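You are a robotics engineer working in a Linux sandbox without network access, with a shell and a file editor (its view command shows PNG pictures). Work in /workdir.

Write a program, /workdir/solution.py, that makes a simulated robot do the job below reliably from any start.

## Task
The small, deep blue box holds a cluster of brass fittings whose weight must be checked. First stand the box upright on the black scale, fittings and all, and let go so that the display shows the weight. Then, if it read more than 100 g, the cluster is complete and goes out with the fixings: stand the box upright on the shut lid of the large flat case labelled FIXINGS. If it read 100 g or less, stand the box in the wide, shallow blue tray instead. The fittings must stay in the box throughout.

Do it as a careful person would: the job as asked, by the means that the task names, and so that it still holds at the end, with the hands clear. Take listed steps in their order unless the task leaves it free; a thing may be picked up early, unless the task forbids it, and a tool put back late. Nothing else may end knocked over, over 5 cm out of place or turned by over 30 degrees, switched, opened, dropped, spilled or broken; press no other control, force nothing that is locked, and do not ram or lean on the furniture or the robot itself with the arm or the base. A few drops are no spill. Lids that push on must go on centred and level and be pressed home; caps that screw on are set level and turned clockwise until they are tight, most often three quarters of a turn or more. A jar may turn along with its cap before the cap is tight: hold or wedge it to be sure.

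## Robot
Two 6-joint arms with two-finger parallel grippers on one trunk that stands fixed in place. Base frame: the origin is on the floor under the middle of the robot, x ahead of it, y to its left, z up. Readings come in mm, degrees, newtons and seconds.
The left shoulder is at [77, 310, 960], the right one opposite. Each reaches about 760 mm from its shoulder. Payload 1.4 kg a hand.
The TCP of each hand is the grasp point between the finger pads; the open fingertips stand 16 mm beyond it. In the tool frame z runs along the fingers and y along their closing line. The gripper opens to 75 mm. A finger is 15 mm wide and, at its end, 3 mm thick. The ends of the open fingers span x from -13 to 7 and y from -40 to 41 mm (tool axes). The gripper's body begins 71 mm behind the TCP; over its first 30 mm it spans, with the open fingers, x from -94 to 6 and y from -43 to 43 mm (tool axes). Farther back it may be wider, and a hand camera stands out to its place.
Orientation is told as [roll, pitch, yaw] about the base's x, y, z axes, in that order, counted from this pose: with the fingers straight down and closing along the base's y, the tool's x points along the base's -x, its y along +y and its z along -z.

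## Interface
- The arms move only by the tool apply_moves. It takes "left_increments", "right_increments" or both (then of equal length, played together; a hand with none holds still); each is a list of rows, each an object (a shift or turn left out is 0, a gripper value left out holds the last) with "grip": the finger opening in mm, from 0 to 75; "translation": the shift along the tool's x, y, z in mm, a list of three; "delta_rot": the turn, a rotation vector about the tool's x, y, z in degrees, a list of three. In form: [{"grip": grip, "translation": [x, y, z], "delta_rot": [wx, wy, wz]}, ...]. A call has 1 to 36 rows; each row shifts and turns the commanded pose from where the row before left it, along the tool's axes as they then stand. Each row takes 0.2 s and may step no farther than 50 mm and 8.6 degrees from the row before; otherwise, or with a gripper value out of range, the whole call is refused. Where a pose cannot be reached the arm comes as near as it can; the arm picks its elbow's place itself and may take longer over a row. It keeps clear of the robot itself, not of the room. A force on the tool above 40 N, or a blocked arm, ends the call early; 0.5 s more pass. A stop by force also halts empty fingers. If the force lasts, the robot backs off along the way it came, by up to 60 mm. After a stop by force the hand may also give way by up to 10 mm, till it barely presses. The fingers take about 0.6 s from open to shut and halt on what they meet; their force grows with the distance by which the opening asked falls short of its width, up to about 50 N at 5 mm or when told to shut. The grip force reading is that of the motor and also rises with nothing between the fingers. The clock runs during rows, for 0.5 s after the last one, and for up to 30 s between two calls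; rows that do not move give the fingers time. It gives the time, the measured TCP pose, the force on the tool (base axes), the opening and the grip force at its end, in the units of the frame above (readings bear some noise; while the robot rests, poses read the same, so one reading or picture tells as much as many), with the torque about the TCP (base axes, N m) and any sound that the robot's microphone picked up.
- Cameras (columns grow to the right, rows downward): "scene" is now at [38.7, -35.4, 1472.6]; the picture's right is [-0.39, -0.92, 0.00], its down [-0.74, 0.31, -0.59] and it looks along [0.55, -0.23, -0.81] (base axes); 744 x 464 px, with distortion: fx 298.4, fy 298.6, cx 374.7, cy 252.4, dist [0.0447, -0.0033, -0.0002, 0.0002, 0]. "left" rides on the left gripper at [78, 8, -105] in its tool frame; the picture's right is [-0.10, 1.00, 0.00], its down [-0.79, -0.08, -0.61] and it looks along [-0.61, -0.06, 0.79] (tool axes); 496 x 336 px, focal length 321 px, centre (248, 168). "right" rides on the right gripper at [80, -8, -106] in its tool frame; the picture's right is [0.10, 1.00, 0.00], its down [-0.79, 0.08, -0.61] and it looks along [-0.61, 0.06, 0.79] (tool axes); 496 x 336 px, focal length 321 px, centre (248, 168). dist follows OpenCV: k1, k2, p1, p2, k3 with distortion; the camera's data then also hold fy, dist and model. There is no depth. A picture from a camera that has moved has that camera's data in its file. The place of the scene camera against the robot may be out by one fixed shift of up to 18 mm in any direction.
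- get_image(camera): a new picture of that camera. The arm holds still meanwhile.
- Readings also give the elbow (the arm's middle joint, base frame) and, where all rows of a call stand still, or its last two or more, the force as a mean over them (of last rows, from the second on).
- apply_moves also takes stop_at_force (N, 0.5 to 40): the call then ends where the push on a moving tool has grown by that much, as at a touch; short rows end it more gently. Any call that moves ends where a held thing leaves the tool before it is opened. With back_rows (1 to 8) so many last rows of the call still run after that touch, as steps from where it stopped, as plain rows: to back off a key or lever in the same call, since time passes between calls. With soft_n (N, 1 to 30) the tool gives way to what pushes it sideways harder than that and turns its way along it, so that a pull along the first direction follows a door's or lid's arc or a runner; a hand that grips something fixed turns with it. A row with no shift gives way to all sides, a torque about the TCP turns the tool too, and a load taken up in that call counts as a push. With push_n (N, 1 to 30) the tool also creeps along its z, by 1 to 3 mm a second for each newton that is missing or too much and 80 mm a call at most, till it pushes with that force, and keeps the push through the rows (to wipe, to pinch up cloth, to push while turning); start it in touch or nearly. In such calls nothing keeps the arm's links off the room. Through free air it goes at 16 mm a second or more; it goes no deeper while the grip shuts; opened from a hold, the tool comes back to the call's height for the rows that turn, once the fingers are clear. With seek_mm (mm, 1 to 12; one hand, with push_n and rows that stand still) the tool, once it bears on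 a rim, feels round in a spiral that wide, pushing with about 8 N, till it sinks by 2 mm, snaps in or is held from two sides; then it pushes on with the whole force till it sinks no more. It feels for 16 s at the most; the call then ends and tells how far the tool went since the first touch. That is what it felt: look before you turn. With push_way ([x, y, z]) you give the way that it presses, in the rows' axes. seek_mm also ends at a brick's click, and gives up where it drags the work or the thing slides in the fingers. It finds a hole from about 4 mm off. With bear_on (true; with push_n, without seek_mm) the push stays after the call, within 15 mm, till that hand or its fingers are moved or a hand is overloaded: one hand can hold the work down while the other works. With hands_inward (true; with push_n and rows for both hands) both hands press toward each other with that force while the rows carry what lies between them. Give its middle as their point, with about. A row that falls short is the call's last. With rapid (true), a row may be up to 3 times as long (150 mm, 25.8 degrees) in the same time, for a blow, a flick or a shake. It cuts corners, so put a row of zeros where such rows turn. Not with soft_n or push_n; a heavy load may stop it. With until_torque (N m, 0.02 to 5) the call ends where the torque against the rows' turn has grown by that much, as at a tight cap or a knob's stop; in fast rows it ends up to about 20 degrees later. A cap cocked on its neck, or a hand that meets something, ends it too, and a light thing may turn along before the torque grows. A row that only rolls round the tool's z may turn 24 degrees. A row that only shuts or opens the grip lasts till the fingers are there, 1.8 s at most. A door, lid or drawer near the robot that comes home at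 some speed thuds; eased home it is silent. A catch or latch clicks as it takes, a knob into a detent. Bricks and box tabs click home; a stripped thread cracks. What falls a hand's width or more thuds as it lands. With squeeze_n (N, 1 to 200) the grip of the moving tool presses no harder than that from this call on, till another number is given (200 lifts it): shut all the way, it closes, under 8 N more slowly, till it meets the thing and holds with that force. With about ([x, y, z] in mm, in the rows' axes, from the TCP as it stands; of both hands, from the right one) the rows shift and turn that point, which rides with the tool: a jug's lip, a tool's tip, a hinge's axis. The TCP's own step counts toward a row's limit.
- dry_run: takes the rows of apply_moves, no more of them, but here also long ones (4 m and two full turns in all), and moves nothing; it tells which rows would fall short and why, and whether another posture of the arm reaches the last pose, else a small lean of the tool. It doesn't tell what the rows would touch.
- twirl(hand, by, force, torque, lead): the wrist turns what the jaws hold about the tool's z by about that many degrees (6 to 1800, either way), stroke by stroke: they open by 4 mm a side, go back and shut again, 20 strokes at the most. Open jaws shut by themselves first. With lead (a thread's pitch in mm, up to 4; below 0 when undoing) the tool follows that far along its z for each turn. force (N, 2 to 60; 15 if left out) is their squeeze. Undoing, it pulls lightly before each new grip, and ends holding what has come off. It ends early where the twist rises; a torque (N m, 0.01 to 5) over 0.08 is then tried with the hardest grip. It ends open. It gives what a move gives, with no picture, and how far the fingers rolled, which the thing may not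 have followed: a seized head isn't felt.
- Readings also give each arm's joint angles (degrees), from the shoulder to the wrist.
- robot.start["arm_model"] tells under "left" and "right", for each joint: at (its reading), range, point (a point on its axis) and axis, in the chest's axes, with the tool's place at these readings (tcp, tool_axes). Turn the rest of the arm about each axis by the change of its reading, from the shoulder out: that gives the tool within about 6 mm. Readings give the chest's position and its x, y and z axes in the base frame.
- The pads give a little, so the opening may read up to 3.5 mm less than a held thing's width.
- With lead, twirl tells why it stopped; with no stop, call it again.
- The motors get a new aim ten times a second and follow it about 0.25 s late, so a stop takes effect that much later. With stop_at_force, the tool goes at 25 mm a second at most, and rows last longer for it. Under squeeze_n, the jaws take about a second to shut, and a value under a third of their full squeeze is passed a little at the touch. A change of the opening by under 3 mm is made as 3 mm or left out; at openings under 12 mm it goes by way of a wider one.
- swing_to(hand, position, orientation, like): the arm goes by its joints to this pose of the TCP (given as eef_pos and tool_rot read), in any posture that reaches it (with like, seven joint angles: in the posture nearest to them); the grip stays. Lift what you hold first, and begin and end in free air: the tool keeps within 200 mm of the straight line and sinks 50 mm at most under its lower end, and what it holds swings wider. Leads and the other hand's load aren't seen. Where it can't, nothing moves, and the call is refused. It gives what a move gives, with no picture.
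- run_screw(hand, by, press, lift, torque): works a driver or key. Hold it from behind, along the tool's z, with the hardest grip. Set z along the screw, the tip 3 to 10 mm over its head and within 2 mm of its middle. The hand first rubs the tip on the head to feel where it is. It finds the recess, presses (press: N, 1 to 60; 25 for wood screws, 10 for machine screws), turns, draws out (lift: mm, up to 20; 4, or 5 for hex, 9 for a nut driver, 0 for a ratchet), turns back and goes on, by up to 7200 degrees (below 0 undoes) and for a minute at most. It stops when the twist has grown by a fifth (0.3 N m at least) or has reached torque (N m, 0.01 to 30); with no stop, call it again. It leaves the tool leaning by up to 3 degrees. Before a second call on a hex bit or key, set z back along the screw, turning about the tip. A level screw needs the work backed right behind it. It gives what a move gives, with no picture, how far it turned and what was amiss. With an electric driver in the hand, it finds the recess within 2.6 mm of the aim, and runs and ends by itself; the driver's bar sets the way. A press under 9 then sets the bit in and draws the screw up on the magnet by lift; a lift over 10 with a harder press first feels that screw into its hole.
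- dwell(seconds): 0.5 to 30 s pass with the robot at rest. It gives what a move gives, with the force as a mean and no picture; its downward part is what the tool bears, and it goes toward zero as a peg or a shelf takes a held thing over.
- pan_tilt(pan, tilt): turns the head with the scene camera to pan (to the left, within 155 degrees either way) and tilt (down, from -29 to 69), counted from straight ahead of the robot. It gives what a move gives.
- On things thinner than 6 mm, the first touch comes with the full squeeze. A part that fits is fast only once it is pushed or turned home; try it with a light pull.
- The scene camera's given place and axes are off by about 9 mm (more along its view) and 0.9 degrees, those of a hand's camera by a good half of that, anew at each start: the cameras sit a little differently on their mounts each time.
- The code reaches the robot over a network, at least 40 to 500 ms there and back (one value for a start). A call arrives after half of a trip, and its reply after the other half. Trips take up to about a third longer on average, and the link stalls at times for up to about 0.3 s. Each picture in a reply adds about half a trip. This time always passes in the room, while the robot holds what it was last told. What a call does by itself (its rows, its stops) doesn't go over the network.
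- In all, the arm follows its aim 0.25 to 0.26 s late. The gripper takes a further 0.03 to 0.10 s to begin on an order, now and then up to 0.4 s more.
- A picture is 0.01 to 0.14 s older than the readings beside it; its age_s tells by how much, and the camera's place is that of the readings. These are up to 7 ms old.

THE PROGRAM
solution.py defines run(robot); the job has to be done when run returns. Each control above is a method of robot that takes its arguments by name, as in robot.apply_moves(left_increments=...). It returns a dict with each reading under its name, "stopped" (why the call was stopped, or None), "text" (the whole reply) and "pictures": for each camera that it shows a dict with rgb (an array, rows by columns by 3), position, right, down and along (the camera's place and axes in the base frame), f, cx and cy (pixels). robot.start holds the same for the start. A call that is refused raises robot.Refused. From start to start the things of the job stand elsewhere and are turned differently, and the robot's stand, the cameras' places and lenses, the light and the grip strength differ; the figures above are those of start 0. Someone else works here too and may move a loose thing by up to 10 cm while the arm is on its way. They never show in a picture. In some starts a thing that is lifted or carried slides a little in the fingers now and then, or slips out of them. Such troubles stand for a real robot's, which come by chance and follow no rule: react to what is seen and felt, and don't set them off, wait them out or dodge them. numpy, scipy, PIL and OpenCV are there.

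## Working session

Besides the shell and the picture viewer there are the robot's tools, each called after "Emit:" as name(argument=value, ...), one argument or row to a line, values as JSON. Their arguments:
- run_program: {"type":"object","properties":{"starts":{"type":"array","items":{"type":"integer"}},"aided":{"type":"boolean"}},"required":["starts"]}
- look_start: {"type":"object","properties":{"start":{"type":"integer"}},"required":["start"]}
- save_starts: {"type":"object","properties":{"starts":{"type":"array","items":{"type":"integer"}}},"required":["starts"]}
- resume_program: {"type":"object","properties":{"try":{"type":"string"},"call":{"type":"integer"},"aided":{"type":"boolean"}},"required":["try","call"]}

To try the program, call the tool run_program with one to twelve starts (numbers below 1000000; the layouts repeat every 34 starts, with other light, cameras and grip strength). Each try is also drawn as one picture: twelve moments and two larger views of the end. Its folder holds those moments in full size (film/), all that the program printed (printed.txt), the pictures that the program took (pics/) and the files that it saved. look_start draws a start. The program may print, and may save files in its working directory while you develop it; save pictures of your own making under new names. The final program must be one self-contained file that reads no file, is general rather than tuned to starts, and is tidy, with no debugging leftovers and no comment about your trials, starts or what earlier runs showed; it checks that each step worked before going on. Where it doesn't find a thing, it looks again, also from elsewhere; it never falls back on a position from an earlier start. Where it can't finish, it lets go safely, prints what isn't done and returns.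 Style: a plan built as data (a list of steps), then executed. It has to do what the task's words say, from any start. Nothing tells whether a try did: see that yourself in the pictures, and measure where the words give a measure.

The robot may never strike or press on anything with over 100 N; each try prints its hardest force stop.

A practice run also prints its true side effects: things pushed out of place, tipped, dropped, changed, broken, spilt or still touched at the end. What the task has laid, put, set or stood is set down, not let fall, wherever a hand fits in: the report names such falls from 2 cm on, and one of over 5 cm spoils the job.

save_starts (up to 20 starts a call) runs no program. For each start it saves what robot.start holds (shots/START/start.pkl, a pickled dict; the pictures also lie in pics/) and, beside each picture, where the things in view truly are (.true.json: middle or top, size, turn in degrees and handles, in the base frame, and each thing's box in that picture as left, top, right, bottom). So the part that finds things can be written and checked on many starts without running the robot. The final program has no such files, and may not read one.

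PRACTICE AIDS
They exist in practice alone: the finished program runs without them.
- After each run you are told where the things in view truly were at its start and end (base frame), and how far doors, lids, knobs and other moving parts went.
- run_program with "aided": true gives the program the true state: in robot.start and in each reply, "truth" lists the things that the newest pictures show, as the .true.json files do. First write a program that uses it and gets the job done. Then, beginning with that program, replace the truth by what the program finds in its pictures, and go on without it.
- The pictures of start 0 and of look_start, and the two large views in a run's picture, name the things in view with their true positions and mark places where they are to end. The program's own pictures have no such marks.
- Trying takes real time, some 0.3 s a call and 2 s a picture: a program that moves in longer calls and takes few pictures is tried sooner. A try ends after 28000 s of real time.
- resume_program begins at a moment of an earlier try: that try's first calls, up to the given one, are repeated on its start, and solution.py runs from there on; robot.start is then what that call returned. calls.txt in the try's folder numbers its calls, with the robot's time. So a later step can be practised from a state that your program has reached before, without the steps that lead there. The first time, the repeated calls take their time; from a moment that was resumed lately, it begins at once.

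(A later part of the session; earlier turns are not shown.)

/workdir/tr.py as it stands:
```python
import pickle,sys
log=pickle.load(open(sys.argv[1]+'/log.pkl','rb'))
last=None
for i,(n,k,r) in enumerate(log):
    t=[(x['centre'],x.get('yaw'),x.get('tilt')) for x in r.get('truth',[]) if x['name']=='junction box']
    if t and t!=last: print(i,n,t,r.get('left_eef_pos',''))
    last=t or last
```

```bash
cd /workdir && cat src/a_head.py src/d_arm.py
```

```text
"""Weigh the small blue box on the scale and put it where its weight says.

Lengths are in mm and angles in degrees, in the base frame unless told otherwise.
The head camera finds the things; the hand camera, calibrated on the fingertips,
guides each grasp, watches the box in the fingers and reads the display.
"""
from contextlib import suppress
from dataclasses import dataclass, replace
from itertools import islice, product, takewhile
from typing import Callable

import cv2
import numpy as np
from scipy.ndimage import map_coordinates
from scipy.optimize import least_squares
from scipy.spatial.transform import Rotation

# The bench and the things on it. Rectangles are (x, y, length, width) in the thing's own frame.
BENCH_Z = 735.0
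WORK_AREA = (200.0, 1050.0, -600.0, 700.0)
BOX_L, BOX_W, BOX_H = 95.0, 58.0, 70.0
SCALE_L, SCALE_W, SCALE_Z = 170.0, 220.0, BENCH_Z + 18
DISPLAY = (0.0, -89.0, 62.0, 27.0)
LID_L, LID_W, LID_Z = 412.0, 336.0, BENCH_Z + 75
LABEL = (0.0, -30.0, 130.0, 104.0)
LATCH = (67.0, -177.0, 76.0, 38.0)
LID_PADS = ((168.0, 77.0, 72.0, 160.0), (168.0, -116.0, 72.0, 88.0))
TRAY_L, TRAY_W, TRAY_H = 200.0, 135.0, 38.0
CLUTTER_Z = BENCH_Z + 50
LIMIT_G = 100

# Outline of one open finger as its camera sees it, in tool axes; FINGER[3] is the tip.
FINGER = np.array([[15.7, 52.3, -51.5], [12.4, 42.2, -18.3], [9.4, 39.4, 12.5], [8.5, 37.5, 13.5],
                   [0, 37.5, 13.7], [-4.6, 37.5, 12.5], [-18, 37.5, -5], [-28, 37.5, -19]])
GRIPPER = np.array([[x, y, z] for y in (-55, 55) for x, z in ((-13, 16), (8, 16), (-94, -71), (-94, -101), (35, -101))])
CAMERA_RADIUS = 22.0
OPEN = 75.0
UP = np.array([0.0, 0.0, 1.0])
FINGERS_DOWN = np.diag([-1.0, 1.0, -1.0])


class Failed(Exception):
    """A step cannot be done."""


class Setback(Exception):
    """Something went amiss that a fresh look and another attempt may put right."""


# ---------------------------------------------------------------- geometry

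def turn(rotvec):
    return Rotation.from_rotvec(rotvec, degrees=True).as_matrix()


def rotvec_of(matrix):
    return Rotation.from_matrix(matrix).as_rotvec(degrees=True)


def tool_axes(azimuth, tilt):
    """Fingers leaning from straight down towards the azimuth, closing horizontally."""
    return turn([0, 0, azimuth]) @ turn([0, -tilt, 0]) @ FINGERS_DOWN


def heading(azimuth):
    return np.array([np.cos(np.radians(azimuth)), np.sin(np.radians(azimuth)), 0.0])


def azimuth_of(vector):
    return float(np.degrees(np.arctan2(vector[1], vector[0])))


def wrap(angle, period=360.0):
    return (angle + period / 2) % period - period / 2


def rounded_rect(length, width, radius):
    arc = np.linspace(0, np.pi / 2, 4)
    return np.vstack([np.c_[sx * (length / 2 - radius) + radius * np.cos(arc + k * np.pi / 2),
                            sy * (width / 2 - radius) + radius * np.sin(arc + k * np.pi / 2)]
                      for k, (sx, sy) in enumerate(((1, 1), (-1, 1), (-1, -1), (1, -1)))])


def ring(length, width, radius, z):
    outline = rounded_rect(length, width, radius)
    return np.c_[outline, np.full(len(outline), z)]


def prism(length, width, height, radius):
    return np.vstack([ring(length, width, radius, 0), ring(length, width, radius, height)])


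BOX_SHAPE = prism(BOX_L, BOX_W, BOX_H, 4)
BOX_MOUTH = ring(BOX_L - 5, BOX_W - 5, 3, BOX_H)
TRAY_SHAPE = prism(TRAY_L, TRAY_W, TRAY_H, 10)


@dataclass
class Pose:
    """A frame: its origin and its axes (columns)."""
    at: np.ndarray
    axes: np.ndarray

    @staticmethod
    def upright(at, yaw):
        return Pose(np.array(at, float), turn([0, 0, yaw]))

    @property
    def yaw(self):
        return azimuth_of(self.axes[:, 0])

    def place(self, points):
        return np.asarray(points, float) @ self.axes.T + self.at

    def local(self, points):
        return (np.asarray(points, float) - self.at) @ self.axes

    def inverse(self):
        return Pose(-self.at @ self.axes, self.axes.T)

    def shifted(self, shift):
        return Pose(self.at + shift, self.axes)

    def towards(self, other, part):
        return Pose(self.at + part * (other.at - self.at), turn(part * rotvec_of(other.axes @ self.axes.T)) @ self.axes)

    def __matmul__(self, other):
        return Pose(self.place(other.at), self.axes @ other.axes)


ORIGIN = Pose(np.zeros(3), np.eye(3))


@dataclass
class View:
    """A picture with the pose and lens of its camera."""
    rgb: np.ndarray
    pose: Pose
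    matrix: np.ndarray
    dist: np.ndarray

    @staticmethod
    def of(picture):
        axes = Rotation.from_matrix(np.array([picture[k] for k in ("right", "down", "along")], float).T)
        matrix = np.array([[picture["f"], 0, picture["cx"] - 0.5],
                           [0, picture.get("fy", picture["f"]), picture["cy"] - 0.5], [0, 0, 1]])
        return View(np.asarray(picture["rgb"]), Pose(np.array(picture["position"], float), axes.as_matrix()),
                    matrix, np.array(picture.get("dist", np.zeros(5)), float))

    def project(self, points):
        local = self.pose.local(points)
        xy = local[..., :2] / np.maximum(local[..., 2:], 1.0)
        r2 = np.minimum((xy ** 2).sum(-1, keepdims=True), 4)
        xy = xy * (1 + self.dist[0] * r2 + self.dist[1] * r2 ** 2 + self.dist[4] * r2 ** 3)
        return xy * np.diag(self.matrix)[:2] + self.matrix[:2, 2]

    def rays(self, pixels):
        xy = cv2.undistortPoints(np.asarray(pixels, float).reshape(-1, 1, 2), self.matrix, self.dist)[:, 0]
        return np.c_[xy, np.ones(len(xy))] @ self.pose.axes.T

    def on_level(self, pixels, z):
        rays = self.rays(pixels)
        return self.pose.at + rays * ((z - self.pose.at[2]) / np.minimum(rays[:, 2:], -1e-3))

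    def flatten(self, image, frame, xs, ys, interpolation=cv2.INTER_LINEAR):
        """The image as it lies on the grid xs by ys in the frame's plane."""
        x, y = np.meshgrid(xs, ys)
        pixels = self.project(frame.place(np.dstack([x, y, 0 * x]))).astype(np.float32)
        return cv2.remap(image, pixels[..., 0], pixels[..., 1], interpolation)


# ---------------------------------------------------------------- the arm

class Kinematics:
    """One arm's joints, for telling which poses it reaches and how."""

    def __init__(self, start, side):
        model = start["arm_model"][side]
        used = self.used = [low < high for low, high in model["range"]]
        chest = Pose(np.array(start["chest position"], float), np.array(start["chest axes"], float).T)
        self.zero, self.range = np.array(model["at"])[used], np.array(model["range"])[used]
        self.points = chest.place(np.array(model["point"])[used])
        self.axes = np.array(model["axis"])[used] @ chest.axes.T
        self.axes /= np.linalg.norm(self.axes, axis=1, keepdims=True)
        self.tool = chest @ Pose(np.array(model["tcp"]), Rotation.from_matrix(np.array(model["tool_axes"]).T).as_matrix())
        self.base = self.points[0]
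        self.range = self.range + [3, -3]
        self.range[2, 0] = 34  # a straighter arm sways

    def forward(self, angles):
        frame, points, axes = ORIGIN, [], []
        for rotation, point, axis in zip(turn(self.axes * (angles - self.zero)[:, None]), self.points, self.axes):
            points.append(frame.place(point))
            axes.append(frame.axes @ axis)
            frame = frame @ Pose(point - rotation @ point, rotation)
        return frame @ self.tool, np.array(points), np.array(axes)

    def solve(self, pose):
        """The joint angles for this pose, or None if it is out of reach."""
        angles = np.array([azimuth_of(pose.at - self.base) * self.axes[0, 2], 45, 75, 35, 90, 0])
        misses = [np.inf]
        while len(misses) < 6 or misses[-1] < 0.9 * misses[-3]:
            tool, points, axes = self.forward(angles)
            error = np.r_[pose.at - tool.at, 200 * np.radians(rotvec_of(pose.axes @ tool.axes.T))]
            misses.append(np.linalg.norm(error))
            if misses[-1] < 0.7:
                return angles
            jacobian = np.vstack([np.cross(axes, tool.at - points).T, 200 * axes.T])
            step = np.linalg.solve(jacobian.T @ jacobian + 50 * np.eye(6), jacobian.T @ error)
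            angles = np.clip(angles + np.degrees(step) * min(1, 0.5 / np.abs(step).max()), *self.range.T)
        return None


class Hand:
    """One arm with its gripper and camera. Its poses are corrected by what its camera has shown."""

    def __init__(self, robot, side):
        self.robot, self.side = robot, side
        self.kinematics = Kinematics(robot.start, side)
        self.reply = robot.start
        self.aim = self.read_pose  # the commanded pose, which the soft joints trail
        self.lean = np.eye(3)  # true tool axes in the axes that are read
        self.lean_spread = 3.5
        self.camera_shift = np.zeros(3)
        self.lens = self.in_tool_axes(robot.start["pictures"][side])
        self.fingertip_views = [self.lens]

    def reading(self, name):
        return self.reply[f"{self.side}_{name}"]

    @property
    def read_pose(self):
        axes = Rotation.from_euler("xyz", self.reading("tool_rot"), degrees=True).as_matrix() @ FINGERS_DOWN
        return Pose(np.array(self.reading("eef_pos"), float), axes)

    @property
    def pose(self):
        return Pose(self.read_pose.at, self.read_pose.axes @ self.lean)

    def as_read(self, pose):
        return Pose(pose.at, pose.axes @ self.lean.T)

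    def reaches(self, *poses):
        return all(self.kinematics.solve(self.as_read(pose)) is not None for pose in poses)

    def is_near(self, pose):
        return np.linalg.norm(self.pose.at - pose.at) < 35

    def holds_box(self):
        return abs(self.reading("grip_width") - BOX_W) < 6

    def bearing(self, point):
        return azimuth_of(point - self.kinematics.base)

    def send(self, rows):
        for first in range(0, len(rows), 36):
            self.reply = self.robot.apply_moves(**{f"{self.side}_increments": rows[first:first + 36]})
            if self.reply["stopped"]:
                self.aim = self.read_pose
                raise Setback(f"the {self.side} arm was stopped: {self.reply['stopped']}")
            if "out of reach" in self.reply["text"]:
                dbg("FELL SHORT", [line for line in self.reply["text"].split("\n") if "out of reach" in line])
                self.aim = self.read_pose
                return

    def trace(self, path, speed):
        """Move the commanded pose along path(0 to 1), easing in and out; speed in mm a second."""
        steps = [path(t).inverse() @ path(t + 0.1) for t in np.arange(0, 0.95, 0.1)]
        count = int(15 * max(max(np.linalg.norm(step.at) / (0.2 * speed), np.linalg.norm(rotvec_of(step.axes)) / 7.5)
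                             for step in steps)) + 1
        rows = []
        for t in np.arange(1, count + 1) / count:
            there = path(t * t * (3 - 2 * t))
            step, self.aim = self.aim.inverse() @ there, there
            rows.append({"translation": step.at.tolist(), "delta_rot": rotvec_of(step.axes).tolist()})
        self.send(rows)

    def steer(self, aim, speed):
        origin = self.aim
        self.trace(lambda t: origin.towards(aim, t), speed)

    def swing(self, pose, speed=200):
        """Through free air by the joints, which keeps each within its range all the way."""
        first = np.array(self.reading("joint angles"))[self.kinematics.used]
        last = self.kinematics.solve(self.as_read(pose))
        if last is None:
            raise Setback(f"the {self.side} arm does not reach that far")
        gap = self.kinematics.forward(first)[0].inverse() @ self.aim
        self.trace(lambda t: self.kinematics.forward(first + t * (last - first))[0] @ gap.towards(ORIGIN, t), speed)

    def go(self, pose, speed):
        """In a straight line, aiming higher by what the arm will sag."""
        sag = np.interp(pose.at[2] - self.pose.at[2], (10, 50), (6, 20))
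        self.steer(self.as_read(pose).shifted(UP * sag), speed)

    def shift(self, vector, speed=80):
        self.steer(self.aim.shifted(vector), speed)

    def correct(self, pose, speed=80):
        """Move by as much as the tool is off the pose."""
        here = self.pose
        self.steer(Pose(self.aim.at + pose.at - here.at, pose.axes @ here.axes.T @ self.aim.axes), speed)

    def settle(self, pose, tolerance):
        """Take up what the soft joints fell short by."""
        for _ in range(3):
            if np.linalg.norm(pose.at - self.pose.at) > tolerance and np.linalg.norm(self.aim.at - self.pose.at) < 32:
                self.correct(pose)

    def grip(self, opening):
        self.send([{"grip": opening}, {}])

    def in_tool_axes(self, picture):
        view = View.of(picture)
        return replace(view, pose=(self.read_pose.inverse() @ view.pose).shifted(self.camera_shift))

    def picture(self):
        """A new picture, with the camera's pose in tool axes."""
        self.reply = self.robot.dwell(seconds=0.5)
        return self.in_tool_axes(self.robot.get_image(camera=self.side)["pictures"][self.side])

    def calibrate(self):
        """Find the camera's true place from the fingertips; True if they showed clearly."""
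        self.camera_shift = np.zeros(3)
        self.fingertip_views.append(self.picture())
        self.camera_shift, quality = fingertip_shift(self.fingertip_views)
        self.lens = replace(self.lens, pose=self.fingertip_views[-1].pose.shifted(self.camera_shift))
        dbg("calibrate", self.side, self.camera_shift, round(quality, 2))
        return quality > 0.5

    def viewpoint(self, point, pixel, distance, axes):
        """The pose with these axes from which the camera sees the point at that pixel and distance."""
        ray = self.lens.rays([pixel])[0]
        return Pose(point - axes @ (self.lens.pose.at + distance * ray / np.linalg.norm(ray)), axes)

    def underside(self, pose):
        """The lowest point of the camera, with the tool at this pose."""
        return pose.place(self.lens.pose.at) - UP * CAMERA_RADIUS

    def hidden(self):
        """The part of the camera's picture that the gripper covers."""
        view, size = self.lens, self.lens.rgb.shape[:2]
        mask = np.zeros(size, np.uint8)
        finger = np.vstack([FINGER, [17, 60, -66], [-45, 37.5, -45]]) - [0, (OPEN - self.reading("grip_width")) / 2, 0]
        for side in (-1, 1):
            outline = view.project(finger[[-2, *range(len(FINGER)), -1]] * [1, side, 1])
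            cv2.fillPoly(mask, [np.round(outline).astype(np.int32)], 1)
        mask[int(0.78 * size[0]):] = 1
        return cv2.dilate(mask, np.ones((7, 7), np.uint8))
```

Emit:
run_program(
  starts=[5,9,16,17,19,22,28,31,32,100],
)

```text
start 5: the program ran to its end; ended at 176 s after 130 calls; force stops 0; side effects: none; picture: runs/019_start5/film.png
truly, at the start (base frame, mm): junction box middle [551.0, 99.0, 770.0], turned 135.0 degrees; mixing scale middle [676.0, 197.0, 744.0], turned 38.0 degrees; organizer lid middle [610.0, -297.0, 799.0], turned to -0.0 degrees (shut 0.0, open 110.0); organizer latch middle [439.0, -227.0, 794.0], turned to -0.0 degrees (shut 0.0, open 70.0); abrasive disc middle [343.0, -138.0, 766.0], turned 135.0 degrees; abrasive disc carton middle [325.0, -163.0, 750.0], turned -135.0 degrees; masking tape roll middle [435.0, -46.0, 759.0], turned 135.0 degrees; wire nut middle [477.0, -322.0, 751.0], turned -177.0 degrees; corner bracket middle [534.0, -265.0, 759.0], turned 149.0 degrees; corner bracket middle [576.0, -223.0, 759.0], turned 164.0 degrees; screw organizer middle [609.0, -298.0, 766.0], turned -135.0 degrees; driver bit middle [675.0, -123.0, 742.0], turned 135.0 degrees; brass tee middle [562.0, 86.0, 746.0], turned 135.0 degrees; wire nut middle [590.0, -435.0, 751.0], turned 140.0 degrees; corner bracket middle [647.0, -378.0, 759.0], turned 142.0 degrees
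truly, at the end (base frame, mm): junction box middle [599.0, -273.0, 845.0], turned -178.0 degrees; mixing scale middle [676.0, 197.0, 744.0], turned 38.0 degrees; organizer lid middle [610.0, -297.0, 799.0], turned to -0.0 degrees (shut 0.0, open 110.0); wire nut middle [477.0, -322.0, 751.0], turned -177.0 degrees
truly, parts that move: organizer lid turns from 0 (shut) to 110 (open) degrees: -0 at the start, -0 to -0 on the way, -0 at the end; organizer latch turns from 0 (shut) to 70 (open) degrees: -0 at the start, -0 to -0 on the way, -0 at the end; mixing scale tare button slides from 0 (shut) to 2 (open) mm: -0 at the start, -0 to -0 on the way, -0 at the end
The scale reads 130 g.
Done.

start 9: the program ran to its end; ended at 261 s after 163 calls; force stops 0; side effects: jbox was dropped, not set down; junction box was let fall 5 cm into its place; picture: runs/019_start9/film.png
truly, at the start (base frame, mm): junction box middle [551.0, 99.0, 770.0], turned 135.0 degrees; mixing scale middle [687.0, 196.0, 744.0], turned -51.0 degrees; organizer lid middle [610.0, -297.0, 799.0], turned to -0.0 degrees (shut 0.0, open 110.0); abrasive disc middle [343.0, -138.0, 766.0], turned 135.0 degrees; abrasive disc carton middle [325.0, -163.0, 750.0], turned -135.0 degrees; masking tape roll middle [435.0, -46.0, 759.0], turned 135.0 degrees; organizer latch middle [439.0, -227.0, 794.0], turned to -0.0 degrees (shut 0.0, open 70.0); brass tee middle [562.0, 86.0, 746.0], turned 135.0 degrees; wire nut middle [477.0, -322.0, 751.0], turned -177.0 degrees; corner bracket middle [534.0, -265.0, 759.0], turned 149.0 degrees; corner bracket middle [576.0, -223.0, 759.0], turned 164.0 degrees; mixing scale tare button middle [655.0, 99.0, 754.0], slid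 to -0.0 (shut 0.0, open 2.0); screw organizer middle [609.0, -298.0, 766.0], turned -135.0 degrees
truly, at the end (base frame, mm): junction box middle [587.0, -280.0, 845.0], turned -174.0 degrees; mixing scale middle [687.0, 196.0, 744.0], turned -51.0 degrees; organizer lid middle [610.0, -297.0, 799.0], turned to -0.0 degrees (shut 0.0, open 110.0)
truly, parts that move: organizer lid turns from 0 (shut) to 110 (open) degrees: -0 at the start, -0 to -0 on the way, -0 at the end; organizer latch turns from 0 (shut) to 70 (open) degrees: -0 at the start, -0 to -0 on the way, -0 at the end; mixing scale tare button slides from 0 (shut) to 2 (open) mm: -0 at the start, -0 to -0 on the way, -0 at the end
The scale reads 130 g.
Setback: the right arm was stopped: stopped in row 7 (right hand): the held thing left the tool; the commanded pose is now the measured one.
Done.

start 16: the program ran to its end; ended at 194 s after 132 calls; force stops 0; side effects: none; picture: runs/019_start16/film.png
truly, at the start (base frame, mm): junction box middle [586.0, 135.0, 770.0], turned 135.0 degrees; mixing scale middle [754.0, 218.0, 744.0], turned 32.0 degrees; organizer lid middle [645.0, -261.0, 799.0], turned to -0.0 degrees (shut 0.0, open 110.0); abrasive disc middle [378.0, -103.0, 766.0], turned 135.0 degrees; abrasive disc carton middle [361.0, -127.0, 750.0], turned -135.0 degrees; organizer latch middle [474.0, -191.0, 794.0], turned to -0.0 degrees (shut 0.0, open 70.0); masking tape roll middle [470.0, -11.0, 759.0], turned 135.0 degrees; wire nut middle [513.0, -286.0, 751.0], turned -177.0 degrees
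truly, at the end (base frame, mm): junction box middle [636.0, -243.0, 845.0], turned -172.0 degrees; mixing scale middle [754.0, 218.0, 744.0], turned 32.0 degrees; organizer lid middle [645.0, -261.0, 799.0], turned to -0.0 degrees (shut 0.0, open 110.0)
truly, parts that move: organizer lid turns from 0 (shut) to 110 (open) degrees: -0 at the start, -0 to -0 on the way, -0 at the end; organizer latch turns from 0 (shut) to 70 (open) degrees: -0 at the start, -0 to -0 on the way, -0 at the end; mixing scale tare button slides from 0 (shut) to 2 (open) mm: -0 at the start, -0 to -0 on the way, -0 at the end
The scale reads 130 g.
Done.

start 17: the program ran to its end; ended at 194 s after 138 calls; force stops 0; side effects: none; picture: runs/019_start17/film.png
truly, at the start (base frame, mm): junction box middle [586.0, 135.0, 770.0], turned 135.0 degrees; mixing scale middle [721.0, 276.0, 744.0], turned -136.0 degrees; organizer lid middle [645.0, -261.0, 799.0], turned to -0.0 degrees (shut 0.0, open 110.0); abrasive disc middle [378.0, -103.0, 766.0], turned 135.0 degrees; abrasive disc carton middle [361.0, -127.0, 750.0], turned -135.0 degrees; organizer latch middle [474.0, -191.0, 794.0], turned to -0.0 degrees (shut 0.0, open 70.0); masking tape roll middle [470.0, -11.0, 759.0], turned 135.0 degrees; wire nut middle [513.0, -286.0, 751.0], turned -177.0 degrees; mixing scale tare button middle [621.0, 300.0, 754.0], slid to -0.0 (shut 0.0, open 2.0); corner bracket middle [569.0, -230.0, 759.0], turned 149.0 degrees
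truly, at the end (base frame, mm): junction box middle [631.0, -241.0, 845.0], turned -176.0 degrees; mixing scale middle [721.0, 276.0, 744.0], turned -136.0 degrees; organizer lid middle [645.0, -261.0, 799.0], turned to -0.0 degrees (shut 0.0, open 110.0)
truly, parts that move: organizer lid turns from 0 (shut) to 110 (open) degrees: -0 at the start, -0 to -0 on the way, -0 at the end; organizer latch turns from 0 (shut) to 70 (open) degrees: -0 at the start, -0 to -0 on the way, -0 at the end; mixing scale tare button slides from 0 (shut) to 2 (open) mm: -0 at the start, -0 to -0 on the way, -0 at the end
The scale reads 130 g.
Done.

start 19: the program ran to its end; ended at 290 s after 186 calls; force stops 0; side effects: none; picture: runs/019_start19/film.png
truly, at the start (base frame, mm): junction box middle [516.0, 64.0, 770.0], turned 135.0 degrees; mixing scale middle [682.0, 127.0, 744.0], turned 63.0 degrees; organizer lid middle [575.0, -332.0, 799.0], turned to -0.0 degrees (shut 0.0, open 110.0); abrasive disc middle [308.0, -173.0, 766.0], turned 135.0 degrees; abrasive disc carton middle [290.0, -198.0, 750.0], turned -135.0 degrees; masking tape roll middle [400.0, -81.0, 759.0], turned 135.0 degrees; organizer latch middle [403.0, -262.0, 794.0], turned to -0.0 degrees (shut 0.0, open 70.0); brass elbow middle [495.0, 81.0, 746.0], turned 135.0 degrees; brass tee middle [527.0, 51.0, 746.0], turned 135.0 degrees; wire nut middle [442.0, -357.0, 751.0], turned -177.0 degrees; corner bracket middle [499.0, -301.0, 759.0], turned 149.0 degrees; corner bracket middle [541.0, -258.0, 759.0], turned 164.0 degrees; screw organizer middle [574.0, -334.0, 766.0], turned -135.0 degrees
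truly, at the end (base frame, mm): junction box middle [561.0, -308.0, 845.0], turned 180.0 degrees; mixing scale middle [682.0, 127.0, 744.0], turned 63.0 degrees; organizer lid middle [575.0, -332.0, 799.0], turned to -0.0 degrees (shut 0.0, open 110.0); wire nut middle [442.0, -357.0, 751.0], turned -177.0 degrees; organizer latch middle [403.0, -262.0, 794.0], turned to -0.0 degrees (shut 0.0, open 70.0); wire nut middle [555.0, -470.0, 751.0], turned 140.0 degrees; abrasive disc carton middle [290.0, -198.0, 750.0], turned -135.0 degrees
truly, parts that move: organizer lid turns from 0 (shut) to 110 (open) degrees: -0 at the start, -0 to -0 on the way, -0 at the end; organizer latch turns from 0 (shut) to 70 (open) degrees: -0 at the start, -0 to -0 on the way, -0 at the end; mixing scale tare button slides from 0 (shut) to 2 (open) mm: -0 at the start, -0 to -0 on the way, -0 at the end
Setback: the box has slid too far in the fingers.
The scale reads 130 g.
Setback: the left arm was stopped: stopped in row 5 (left hand): the held thing left the tool; the commanded pose is now the measured one.
Done.

start 22: the program ran to its end; ended at 239 s after 183 calls; force stops 0; side effects: none; picture: runs/019_start22/film.png
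truly, at the start (base frame, mm): junction box middle [551.0, 99.0, 770.0], turned 135.0 degrees; mixing scale middle [675.0, 165.0, 744.0], turned -136.0 degrees; organizer lid middle [610.0, -297.0, 799.0], turned to -0.0 degrees (shut 0.0, open 110.0); abrasive disc middle [343.0, -138.0, 766.0], turned 135.0 degrees; abrasive disc carton middle [325.0, -163.0, 750.0], turned -135.0 degrees; organizer latch middle [439.0, -227.0, 794.0], turned to -0.0 degrees (shut 0.0, open 70.0); masking tape roll middle [435.0, -46.0, 759.0], turned 135.0 degrees; wire nut middle [477.0, -322.0, 751.0], turned -177.0 degrees; corner bracket middle [576.0, -223.0, 759.0], turned 164.0 degrees; brass tee middle [562.0, 86.0, 746.0], turned 135.0 degrees; screw organizer middle [609.0, -298.0, 766.0], turned -135.0 degrees
truly, at the end (base frame, mm): junction box middle [595.0, -275.0, 845.0], turned -177.0 degrees; mixing scale middle [675.0, 165.0, 744.0], turned -136.0 degrees; organizer lid middle [610.0, -297.0, 799.0], turned to -0.0 degrees (shut 0.0, open 110.0); wire nut middle [477.0, -322.0, 751.0], turned -177.0 degrees
truly, parts that move: organizer lid turns from 0 (shut) to 110 (open) degrees: -0 at the start, -0 to -0 on the way, -0 at the end; organizer latch turns from 0 (shut) to 70 (open) degrees: -0 at the start, -0 to -0 on the way, -0 at the end; mixing scale tare button slides from 0 (shut) to 2 (open) mm: -0 at the start, -0 to -0 on the way, -0 at the end
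The scale reads 130 g.
Setback: the box has slid too far in the fingers.
Setback: the box has slid too far in the fingers.
Done.

start 28: the program ran to its end; ended at 175 s after 140 calls; force stops 0; side effects: none; picture: runs/019_start28/film.png
truly, at the start (base frame, mm): junction box middle [551.0, 99.0, 770.0], turned 135.0 degrees; mixing scale middle [728.0, 192.0, 744.0], turned 46.0 degrees; organizer lid middle [610.0, -297.0, 799.0], turned to -0.0 degrees (shut 0.0, open 110.0); abrasive disc middle [343.0, -138.0, 766.0], turned 135.0 degrees; abrasive disc carton middle [325.0, -163.0, 750.0], turned -135.0 degrees; organizer latch middle [439.0, -227.0, 794.0], turned to -0.0 degrees (shut 0.0, open 70.0); masking tape roll middle [435.0, -46.0, 759.0], turned 135.0 degrees; wire nut middle [477.0, -322.0, 751.0], turned -177.0 degrees; corner bracket middle [534.0, -265.0, 759.0], turned 149.0 degrees; corner bracket middle [576.0, -223.0, 759.0], turned 164.0 degrees; brass tee middle [562.0, 86.0, 746.0], turned 135.0 degrees; screw organizer middle [609.0, -298.0, 766.0], turned -135.0 degrees
truly, at the end (base frame, mm): junction box middle [596.0, -277.0, 845.0], turned -178.0 degrees; mixing scale middle [728.0, 192.0, 744.0], turned 46.0 degrees; organizer lid middle [610.0, -297.0, 799.0], turned to -0.0 degrees (shut 0.0, open 110.0); wire nut middle [477.0, -322.0, 751.0], turned -177.0 degrees
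truly, parts that move: organizer lid turns from 0 (shut) to 110 (open) degrees: -0 at the start, -0 to -0 on the way, -0 at the end; organizer latch turns from 0 (shut) to 70 (open) degrees: -0 at the start, -0 to -0 on the way, -0 at the end; mixing scale tare button slides from 0 (shut) to 2 (open) mm: -0 at the start, -0 to -0 on the way, -0 at the end
The scale reads 130 g.
Done.

start 31: the program ran to its end; ended at 257 s after 166 calls; force stops 0; side effects: none; picture: runs/019_start31/film.png
truly, at the start (base frame, mm): junction box middle [516.0, 64.0, 770.0], turned 135.0 degrees; mixing scale middle [640.0, 159.0, 744.0], turned 28.0 degrees; organizer lid middle [575.0, -332.0, 799.0], turned to -0.0 degrees (shut 0.0, open 110.0); abrasive disc middle [308.0, -173.0, 766.0], turned 135.0 degrees; abrasive disc carton middle [290.0, -198.0, 750.0], turned -135.0 degrees; masking tape roll middle [400.0, -81.0, 759.0], turned 135.0 degrees; organizer latch middle [403.0, -262.0, 794.0], turned to -0.0 degrees (shut 0.0, open 70.0); corner bracket middle [499.0, -301.0, 759.0], turned 149.0 degrees; wire nut middle [442.0, -357.0, 751.0], turned -177.0 degrees; brass tee middle [527.0, 51.0, 746.0], turned 135.0 degrees; brass elbow middle [495.0, 81.0, 746.0], turned 135.0 degrees; driver bit middle [640.0, -159.0, 742.0], turned 135.0 degrees; screw organizer middle [574.0, -334.0, 766.0], turned -135.0 degrees
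truly, at the end (base frame, mm): junction box middle [569.0, -300.0, 845.0], turned 177.0 degrees; mixing scale middle [640.0, 159.0, 744.0], turned 28.0 degrees; organizer lid middle [575.0, -332.0, 799.0], turned to -0.0 degrees (shut 0.0, open 110.0); wire nut middle [442.0, -357.0, 751.0], turned -177.0 degrees; organizer latch middle [403.0, -262.0, 794.0], turned to -0.0 degrees (shut 0.0, open 70.0); wire nut middle [555.0, -470.0, 751.0], turned 140.0 degrees; abrasive disc carton middle [290.0, -198.0, 750.0], turned -135.0 degrees
truly, parts that move: organizer lid turns from 0 (shut) to 110 (open) degrees: -0 at the start, -0 to -0 on the way, -0 at the end; organizer latch turns from 0 (shut) to 70 (open) degrees: -0 at the start, -0 to -0 on the way, -0 at the end; mixing scale tare button slides from 0 (shut) to 2 (open) mm: -0 at the start, -0 to -0 on the way, -0 at the end
Setback: the box has slid too far in the fingers.
The scale reads 130 g.
Done.

start 32: the program ran to its end; ended at 201 s after 144 calls; force stops 0; side effects: none; picture: runs/019_start32/film.png
truly, at the start (base frame, mm): junction box middle [516.0, 135.0, 770.0], turned 135.0 degrees; mixing scale middle [668.0, 218.0, 744.0], turned -125.0 degrees; organizer lid middle [575.0, -261.0, 799.0], turned to -0.0 degrees (shut 0.0, open 110.0); abrasive disc middle [308.0, -103.0, 766.0], turned 135.0 degrees; organizer latch middle [403.0, -191.0, 794.0], turned to -0.0 degrees (shut 0.0, open 70.0); abrasive disc carton middle [290.0, -127.0, 750.0], turned -135.0 degrees; masking tape roll middle [400.0, -11.0, 759.0], turned 135.0 degrees; wire nut middle [442.0, -286.0, 751.0], turned -177.0 degrees; corner bracket middle [499.0, -230.0, 759.0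], turned 149.0 degrees; corner bracket middle [541.0, -187.0, 759.0], turned 164.0 degrees; screw organizer middle [574.0, -263.0, 766.0], turned -135.0 degrees; driver bit middle [640.0, -88.0, 742.0], turned 135.0 degrees; brass tee middle [527.0, 121.0, 746.0], turned 135.0 degrees; wire nut middle [555.0, -400.0, 751.0], turned 140.0 degrees; corner bracket middle [612.0, -343.0, 759.0], turned 142.0 degrees
truly, at the end (base frame, mm): junction box middle [559.0, -240.0, 845.0], turned -173.0 degrees; mixing scale middle [668.0, 218.0, 744.0], turned -125.0 degrees; organizer lid middle [575.0, -261.0, 799.0], turned to -0.0 degrees (shut 0.0, open 110.0); wire nut middle [442.0, -286.0, 751.0], turned -177.0 degrees
truly, parts that move: organizer lid turns from 0 (shut) to 110 (open) degrees: -0 at the start, -0 to -0 on the way, -0 at the end; organizer latch turns from 0 (shut) to 70 (open) degrees: -0 at the start, -0 to -0 on the way, -0 at the end; mixing scale tare button slides from 0 (shut) to 2 (open) mm: -0 at the start, -0 to -0 on the way, -0 at the end
The scale reads 130 g.
Done.

start 100: the program ran to its end; ended at 176 s after 142 calls; force stops 0; side effects: none; picture: runs/019_start100/film.png
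truly, at the start (base frame, mm): junction box middle [516.0, 135.0, 770.0], turned 135.0 degrees; mixing scale middle [668.0, 218.0, 744.0], turned -125.0 degrees; organizer lid middle [575.0, -261.0, 799.0], turned to -0.0 degrees (shut 0.0, open 110.0); abrasive disc middle [308.0, -103.0, 766.0], turned 135.0 degrees; organizer latch middle [403.0, -191.0, 794.0], turned to -0.0 degrees (shut 0.0, open 70.0); abrasive disc carton middle [290.0, -127.0, 750.0], turned -135.0 degrees; masking tape roll middle [400.0, -11.0, 759.0], turned 135.0 degrees; brass tee middle [527.0, 121.0, 746.0], turned 135.0 degrees; mixing scale tare button middle [566.0, 222.0, 754.0], slid to -0.0 (shut 0.0, open 2.0); wire nut middle [442.0, -286.0, 751.0], turned -177.0 degrees; corner bracket middle [499.0, -230.0, 759.0], turned 149.0 degrees; corner bracket middle [541.0, -187.0, 759.0], turned 164.0 degrees; driver bit middle [597.0, -130.0, 742.0], turned 135.0 degrees; screw organizer middle [574.0, -263.0, 766.0], turned -135.0 degrees; driver bit middle [640.0, -88.0, 742.0], turned 135.0 degrees; wire nut middle [555.0, -400.0, 751.0], turned 140.0 degrees
truly, at the end (base frame, mm): junction box middle [563.0, -235.0, 845.0], turned -172.0 degrees; mixing scale middle [668.0, 218.0, 744.0], turned -125.0 degrees; organizer lid middle [575.0, -261.0, 799.0], turned to -0.0 degrees (shut 0.0, open 110.0); wire nut middle [442.0, -286.0, 751.0], turned -177.0 degrees
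truly, parts that move: organizer lid turns from 0 (shut) to 110 (open) degrees: -0 at the start, -0 to -0 on the way, -0 at the end; organizer latch turns from 0 (shut) to 70 (open) degrees: -0 at the start, -0 to -0 on the way, -0 at the end; mixing scale tare button slides from 0 (shut) to 2 (open) mm: -0 at the start, -0 to -0 on the way, -0 at the end
The scale reads 130 g.
Done.
```

```bash
cd /workdir && grep -v "^\s*$" runs/019_start9/dbg.txt | tail -90 | cut -c1-200; python3 tr.py runs/019_start9 2>&1 | tail -5
```

```text
60 coarse [707.  206.3 753. ]
60 see box [708.9 204.2 750.3] -8.9 share 0.97 lean [ 1.4 -2.2  0.3]
60 offset [ 6.3  8.7 -0. ] True tilt 30
60 STEP choose_grasp
60 move (-118, -100) left [-12.   0.  53.] 63 75
60 STEP grip_box
63 see box [709.6 203.7 745.9] -8.8 share 1.0 lean [ 1.6 -1.1  0. ]
69 slide 0 0.9 [709.4 203.6 745.7]
69 at grip [-0.3 -0.7 -0.6] [-0.4  0.6 -0.1]
70 grip 57.4 56.8
70 STEP carry
70 goal [ 612.1 -148.2  806. ] 0 [-118. -100.   -4.]
74 slide 2 0.93 [710.2 203.7 797.1]
78 slide 4 0.93 [663.5  40.1 861.7]
81 slide 0 0.92 [ 607.1 -142.   859.5]
82 follow (412.0, 336.0) 0.8 0.8 (array([0., 0., 0.]), 0)
83 STEP set_down
93 landed [ 617.4 -154.2  801. ] [ -1.   -1.6 -29.1] [-3.6 -2.9 -6.1 -1.6 -4.7 -2.4 -0.8 -0.8 -0.6] pressing [0.6 0.2 6.5]
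96 STEP survey
99 follow (170.0, 220.0) 0.78 0.78 (array([0., 0., 0.]), 0)
99 follow (412.0, 336.0) 0.93 0.93 (array([0., 0., 0.]), 0)
99 follow (200.0, 135.0) 0.91 0.91 (array([0., 0., 0.]), 0)
99 head box 753.0 0.78 1.0 [ 642.3 -173.6  753. ] 147
99 head box 738.0 0.68 0.87 [ 654.4 -177.3  738. ] 145
99 head box 806.0 0.81 0.84 [ 599.5 -161.3  806. ] 150
99 head box 735.0 0.67 0.96 [ 656.9 -177.9  735. ] 145
99 MET True [('scale', array([ 219.4, -282.7,   53. ])), ('lid', array([-110.4, -101.2,   -4. ]))]
99 STEP let_go
99 STEP survey
101 follow (170.0, 220.0) 0.77 0.77 (array([0., 0., 0.]), 0)
101 follow (412.0, 336.0) 0.93 0.93 (array([0., 0., 0.]), 0)
101 follow (200.0, 135.0) 0.9 0.9 (array([0., 0., 0.]), 0)
101 head box 753.0 0.77 1.0 [ 642.6 -173.9  753. ] 147
101 head box 738.0 0.67 0.93 [ 654.3 -177.2  738. ] 146
101 head box 806.0 0.81 0.94 [ 599.  -160.9  806. ] 151
101 head box 735.0 0.66 0.91 [ 657.  -177.9  735. ] 145
101 STEP choose_hand
101 move (0, -30) right [ 0.  0. 32.] 36 40
101 STEP sight_box
104 coarse [ 603.3 -155.   806. ]
104 see box [ 617.8 -153.7  791.7] -30.4 share 0.81 lean [ 1.9 -2.2 -3. ]
104 offset [18.8  7.2 -0. ] True tilt 20
104 STEP choose_grasp
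104 move (0, -30) right [ 0.  0. 32.] 43 43
104 STEP grip_box
107 see box [ 618.9 -154.1  791.6] -30.4 share 0.96 lean [ 1.2 -2.3 -2.4]
113 slide -2 0.8 [ 618.9 -154.1  793.5]
113 at grip [-1.4 -0.7 -2. ] [-3.2  1.3 -2.3]
114 grip 57.4 56.9
114 STEP carry
114 goal [ 587.2 -281.7  806. ] 0 [ -0. -30.  -4.]
117 slide 0 0.81 [ 611.1 -157.3  850.5]
120 slide 0 0.81 [ 611.9 -156.9  887.1]
121 SETBACK the right arm was stopped: stopped in row 7 (right hand): the held thing left the tool; the commanded pose is now the measured one
121 STEP let_go
123 STEP survey
126 follow (170.0, 220.0) 0.77 0.77 (array([0., 0., 0.]), 0)
126 follow (412.0, 336.0) 0.79 0.79 (array([0., 0., 0.]), 0)
126 follow (200.0, 135.0) 0.9 0.9 (array([0., 0., 0.]), 0)
126 head box 753.0 0.65 0.82 [ 611.8 -315.9  753. ] 10
126 head box 806.0 0.84 1.0 [ 570.1 -290.9  806. ] 3
126 STEP choose_hand
126 move (0, -30) right [ 0.  0. 32.] 28 37
126 STEP sight_box
129 coarse [ 586.  -282.2  806. ]
129 see box [ 586.6 -282.   806.2] 3.8 share 0.95 lean [ 1.7 -3.  -2.4]
129 offset [16.4  9.   0. ] True tilt 15
129 STEP choose_grasp
129 move (0, -30) right [ 0.  0. 32.] 28 37
129 STEP grip_box
132 see box [ 585.6 -280.3  805. ] 3.9 share 0.97 lean [ 1.8 -3.2 -2.4]
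138 slide 0 0.83 [ 585.5 -280.   804.7]
138 at grip [-0.   0.8 -1.3] [-0.4 -0.5 -0.9]
139 grip 57.4 56.8
139 STEP carry
139 goal [ 584.8 -279.9  806. ] 0 [ -0. -30.  -4.]
142 slide 0 0.86 [ 577.3 -281.   850.5]
145 slide 0 0.86 [ 579.9 -280.9  884.4]
146 follow (412.0, 336.0) 0.77 0.77 (array([0., 0., 0.]), 0)
146 STEP set_down
157 landed [ 587.2 -280.6  803.7] [-0.  -0.2  3.8] [-2.4 -4.8 -4.  -3.7 -4.6 -3.1 -3.5 -1.1 -0.1 -0.1] pressing [ 1.  -1.2 13.7]
160 STEP survey
163 follow (170.0, 220.0) 0.77 0.77 (array([0., 0., 0.]), 0)
163 follow (412.0, 336.0) 0.8 0.8 (array([0., 0., 0.]), 0)
163 follow (200.0, 135.0) 0.91 0.91 (array([0., 0., 0.]), 0)
163 head box 753.0 0.64 0.92 [ 612.7 -315.5  753. ] 10
163 head box 738.0 0.55 0.84 [ 623.  -322.2  738. ] 12
163 head box 806.0 0.83 1.0 [ 570.6 -290.3  806. ] 3
163 head box 735.0 0.56 0.71 [ 625.  -323.3  735. ] 12
163 MET True [('scale', array([ 301.6, -386.4,   53. ])), ('lid', array([ -0.6, -27.4,  -4. ]))]
```

View /workdir/runs/019_start9/film.png

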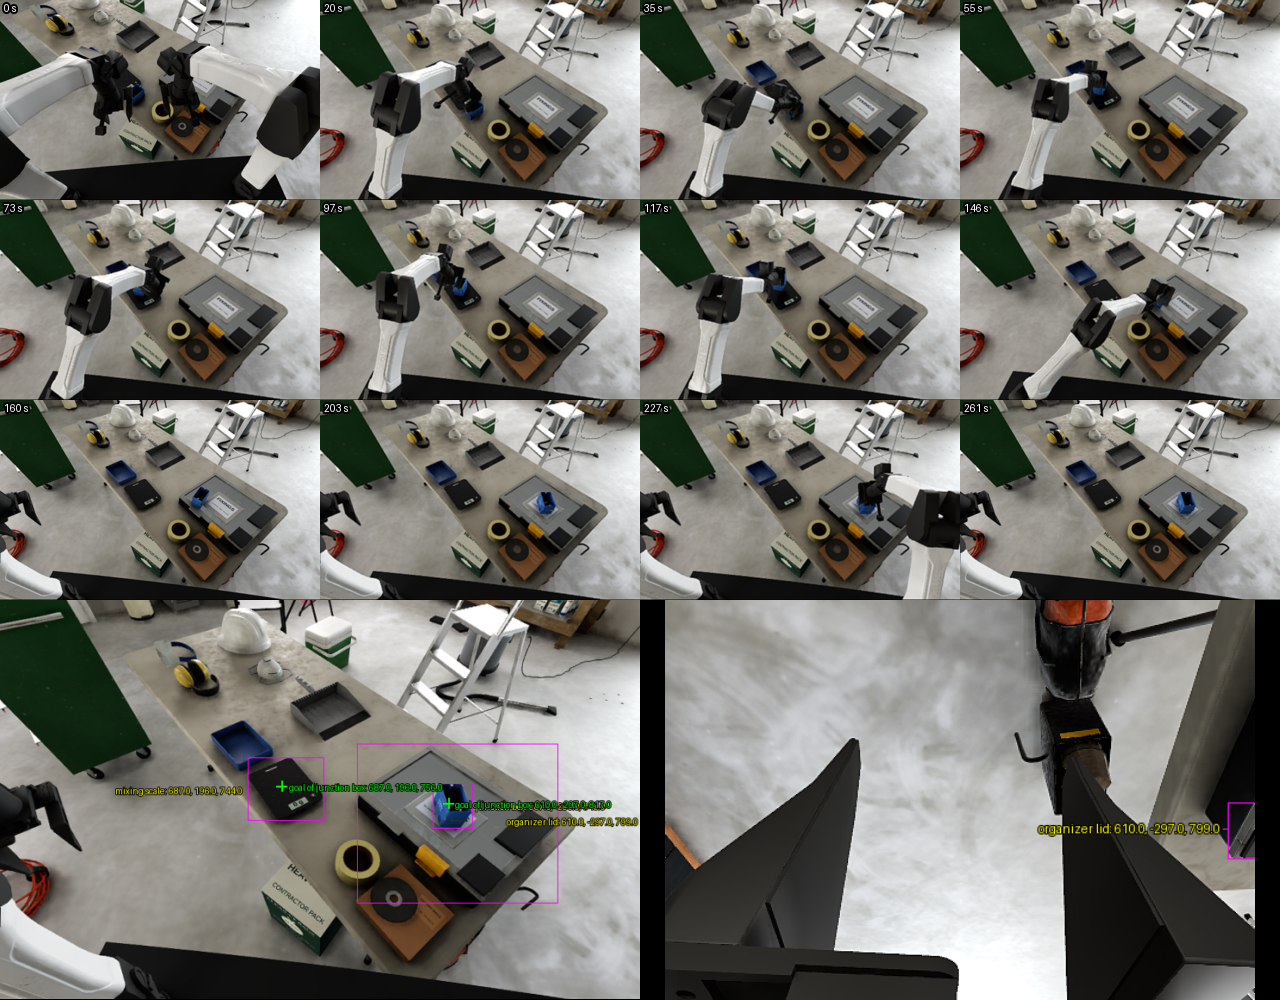

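```bash
cd /workdir && for f in $(grep -l -E "left the tool|slipped out" runs/*/dbg.txt); do echo "== $f"; awk '/ slide | goal /{a=b; b=$0} /left the tool|slipped out/{print "   before: " a; print "   before: " b; print "   " substr($0,1,90); w=1} w&&/see box/{print "   found: " substr($0,1,60); w=0}' $f; done | cut -c1-130 | tail -150; ls runs/019_start9
```

```text
== runs/010_start22/dbg.txt
   before: 20 goal [681.7 137.8 753. ] 0 [ 0. 18.  0.]
   before: 58 goal [ 566.7 -248.6  810. ] 33 [-10.4 -65.    0. ]
   60 SETBACK the left arm was stopped: stopped in row 4 (left hand): the held thing left the
   found: 68 see box [636.2 141.5 755.3] -8.3 tip [-0.  0.] share 0.96
== runs/011_start0/dbg.txt
   before: 
   before: 
   87 15 SETBACK the left arm was stopped: stopped in row 5 (left hand): the held thing left 
   found: 92 see box [513.2  66.9 735.1] -45.1 tip [-0.  0.] share 0.9
== runs/011_start56/dbg.txt
   before: 
   before: 
   124 52 SETBACK the left arm was stopped: stopped in row 1 (left hand): the held thing left
== runs/011_start7/dbg.txt
   before: 
   before: 
   27 30 SETBACK the left arm was stopped: stopped in row 3 (left hand): the held thing left 
   found: 32 see box [518.4 127.8 738.1] -44.1 tip [-0. -0.] share 0.9
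== runs/013_start22/dbg.txt
   before: 20 slide 0 0.77 [554.7  98.5 739.7]
   before: 21 goal [681.4 137.2 753. ] 0 [ 0. 18.  0.]
   22 SETBACK the left arm was stopped: stopped in row 4 (left hand): the held thing left the
   before: 20 slide 0 0.77 [554.7  98.5 739.7]
   before: 21 goal [681.4 137.2 753. ] 0 [ 0. 18.  0.]
   23 SETBACK the left arm was stopped: stopped in row 1 (left hand): the held thing left the
   found: 31 see box [545.4  93.8 735. ] -48.3 share 0.99 lean [ 0.4  
== runs/014_start17/dbg.txt
   before: 70 slide 0 0.88 [733.1 247.1 754. ]
   before: 71 goal [ 642.8 -107.7  806. ] 12 [-113.6 -111.2   -4. ]
   72 SETBACK the left arm was stopped: stopped in row 4 (left hand): the held thing left the
   found: 80 see box [718.7 249.1 753.7] -6.5 share 0.96 lean [ 1.  -0
   before: 88 slide 0 0.87 [719.  247.9 753.3]
   before: 89 goal [ 643.7 -107.5  806. ] 12 [-113.6 -111.1   -4. ]
   91 SETBACK the left arm was stopped: stopped in row 1 (left hand): the held thing left the
   found: 99 see box [703.8 250.4 754.1] -6.5 share 0.96 lean [ 1.3 -0
== runs/014_start18/dbg.txt
   before: 66 goal [ 500. -270.  806.] 16 [ -2.  -45.9  -4. ]
   before: 69 slide 50 0.73 [585.8 203.3 755.8]
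   69 SETBACK the box has slipped out of the fingers
   before: 66 goal [ 500. -270.  806.] 16 [ -2.  -45.9  -4. ]
   before: 69 slide 50 0.73 [585.8 203.3 755.8]
   70 SETBACK the left arm was stopped: stopped in row 1 (left hand): the held thing left the
   found: 78 see box [578.6 202.3 753.6] -11.5 share 0.98 lean [-0.6  
== runs/014_start24/dbg.txt
   before: 93 goal [ 500.7 -205.4  806. ] 12 [ -0.8 -42.   -4. ]
   before: 96 slide 50 0.44 [668.1 232.4 757.5]
   96 SETBACK the box has slipped out of the fingers
   before: 93 goal [ 500.7 -205.4  806. ] 12 [ -0.8 -42.   -4. ]
   before: 96 slide 50 0.44 [668.1 232.4 757.5]
   97 SETBACK the left arm was stopped: stopped in row 1 (left hand): the held thing left the
   found: 105 see box [661.4 245.2 752.3] -13.2 share 0.98 lean [-1.7 
== runs/014_start4/dbg.txt
   before: 86 goal [ 580.7 -202.6  806. ] 12 [ -0.1 -42.   -4. ]
   before: 90 slide 4 0.91 [704.1 223.4 793.4]
   91 SETBACK the left arm was stopped: stopped in row 6 (left hand): the held thing left the
   found: 99 see box [666.   98.  737.1] -34.1 share 0.95 lean [1.  1.
== runs/015_start21/dbg.txt
   before: 89 goal [ 511.5 -280.3  806. ] 16 [ -2.  -45.9  -4. ]
   before: 93 slide 0 0.92 [639.6 192.3 798.3]
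   94 SETBACK the left arm was stopped: stopped in row 7 (left hand): the held thing left the
   found: 102 see box [614.3 113.4 758.4] -22.7 share 0.97 lean [-2.6 
== runs/017_start101/dbg.txt
   before: 65 slide 2 0.91 [720.2 211.8 743.9]
   before: 66 goal [ 538.6 -230.3  806. ] 20 [ -1. -50.  -4.]
   67 SETBACK the left arm was stopped: stopped in row 4 (left hand): the held thing left the
   found: 75 see box [708.  213.4 750.6] -7.5 share 0.97 lean [ 1.1 -2
== runs/019_start19/dbg.txt
   before: 97 goal [ 583.1 -173.3  806. ] 0 [-118. -100.   -4.]
   before: 101 slide 6 0.91 [656.6 123.4 787. ]
   102 SETBACK the left arm was stopped: stopped in row 5 (left hand): the held thing left th
   found: 110 see box [653.6  78.8 756.7] -22.3 share 0.97 lean [-0.8 
== runs/019_start9/dbg.txt
   before: 117 slide 0 0.81 [ 611.1 -157.3  850.5]
   before: 120 slide 0 0.81 [ 611.9 -156.9  887.1]
   121 SETBACK the right arm was stopped: stopped in row 7 (right hand): the held thing left 
   found: 129 see box [ 586.6 -282.   806.2] 3.8 share 0.95 lean [ 1.7
calls.txt
dbg.txt
film
film.png
log.pkl
pics
printed.txt
shots.pkl
solution.py
```

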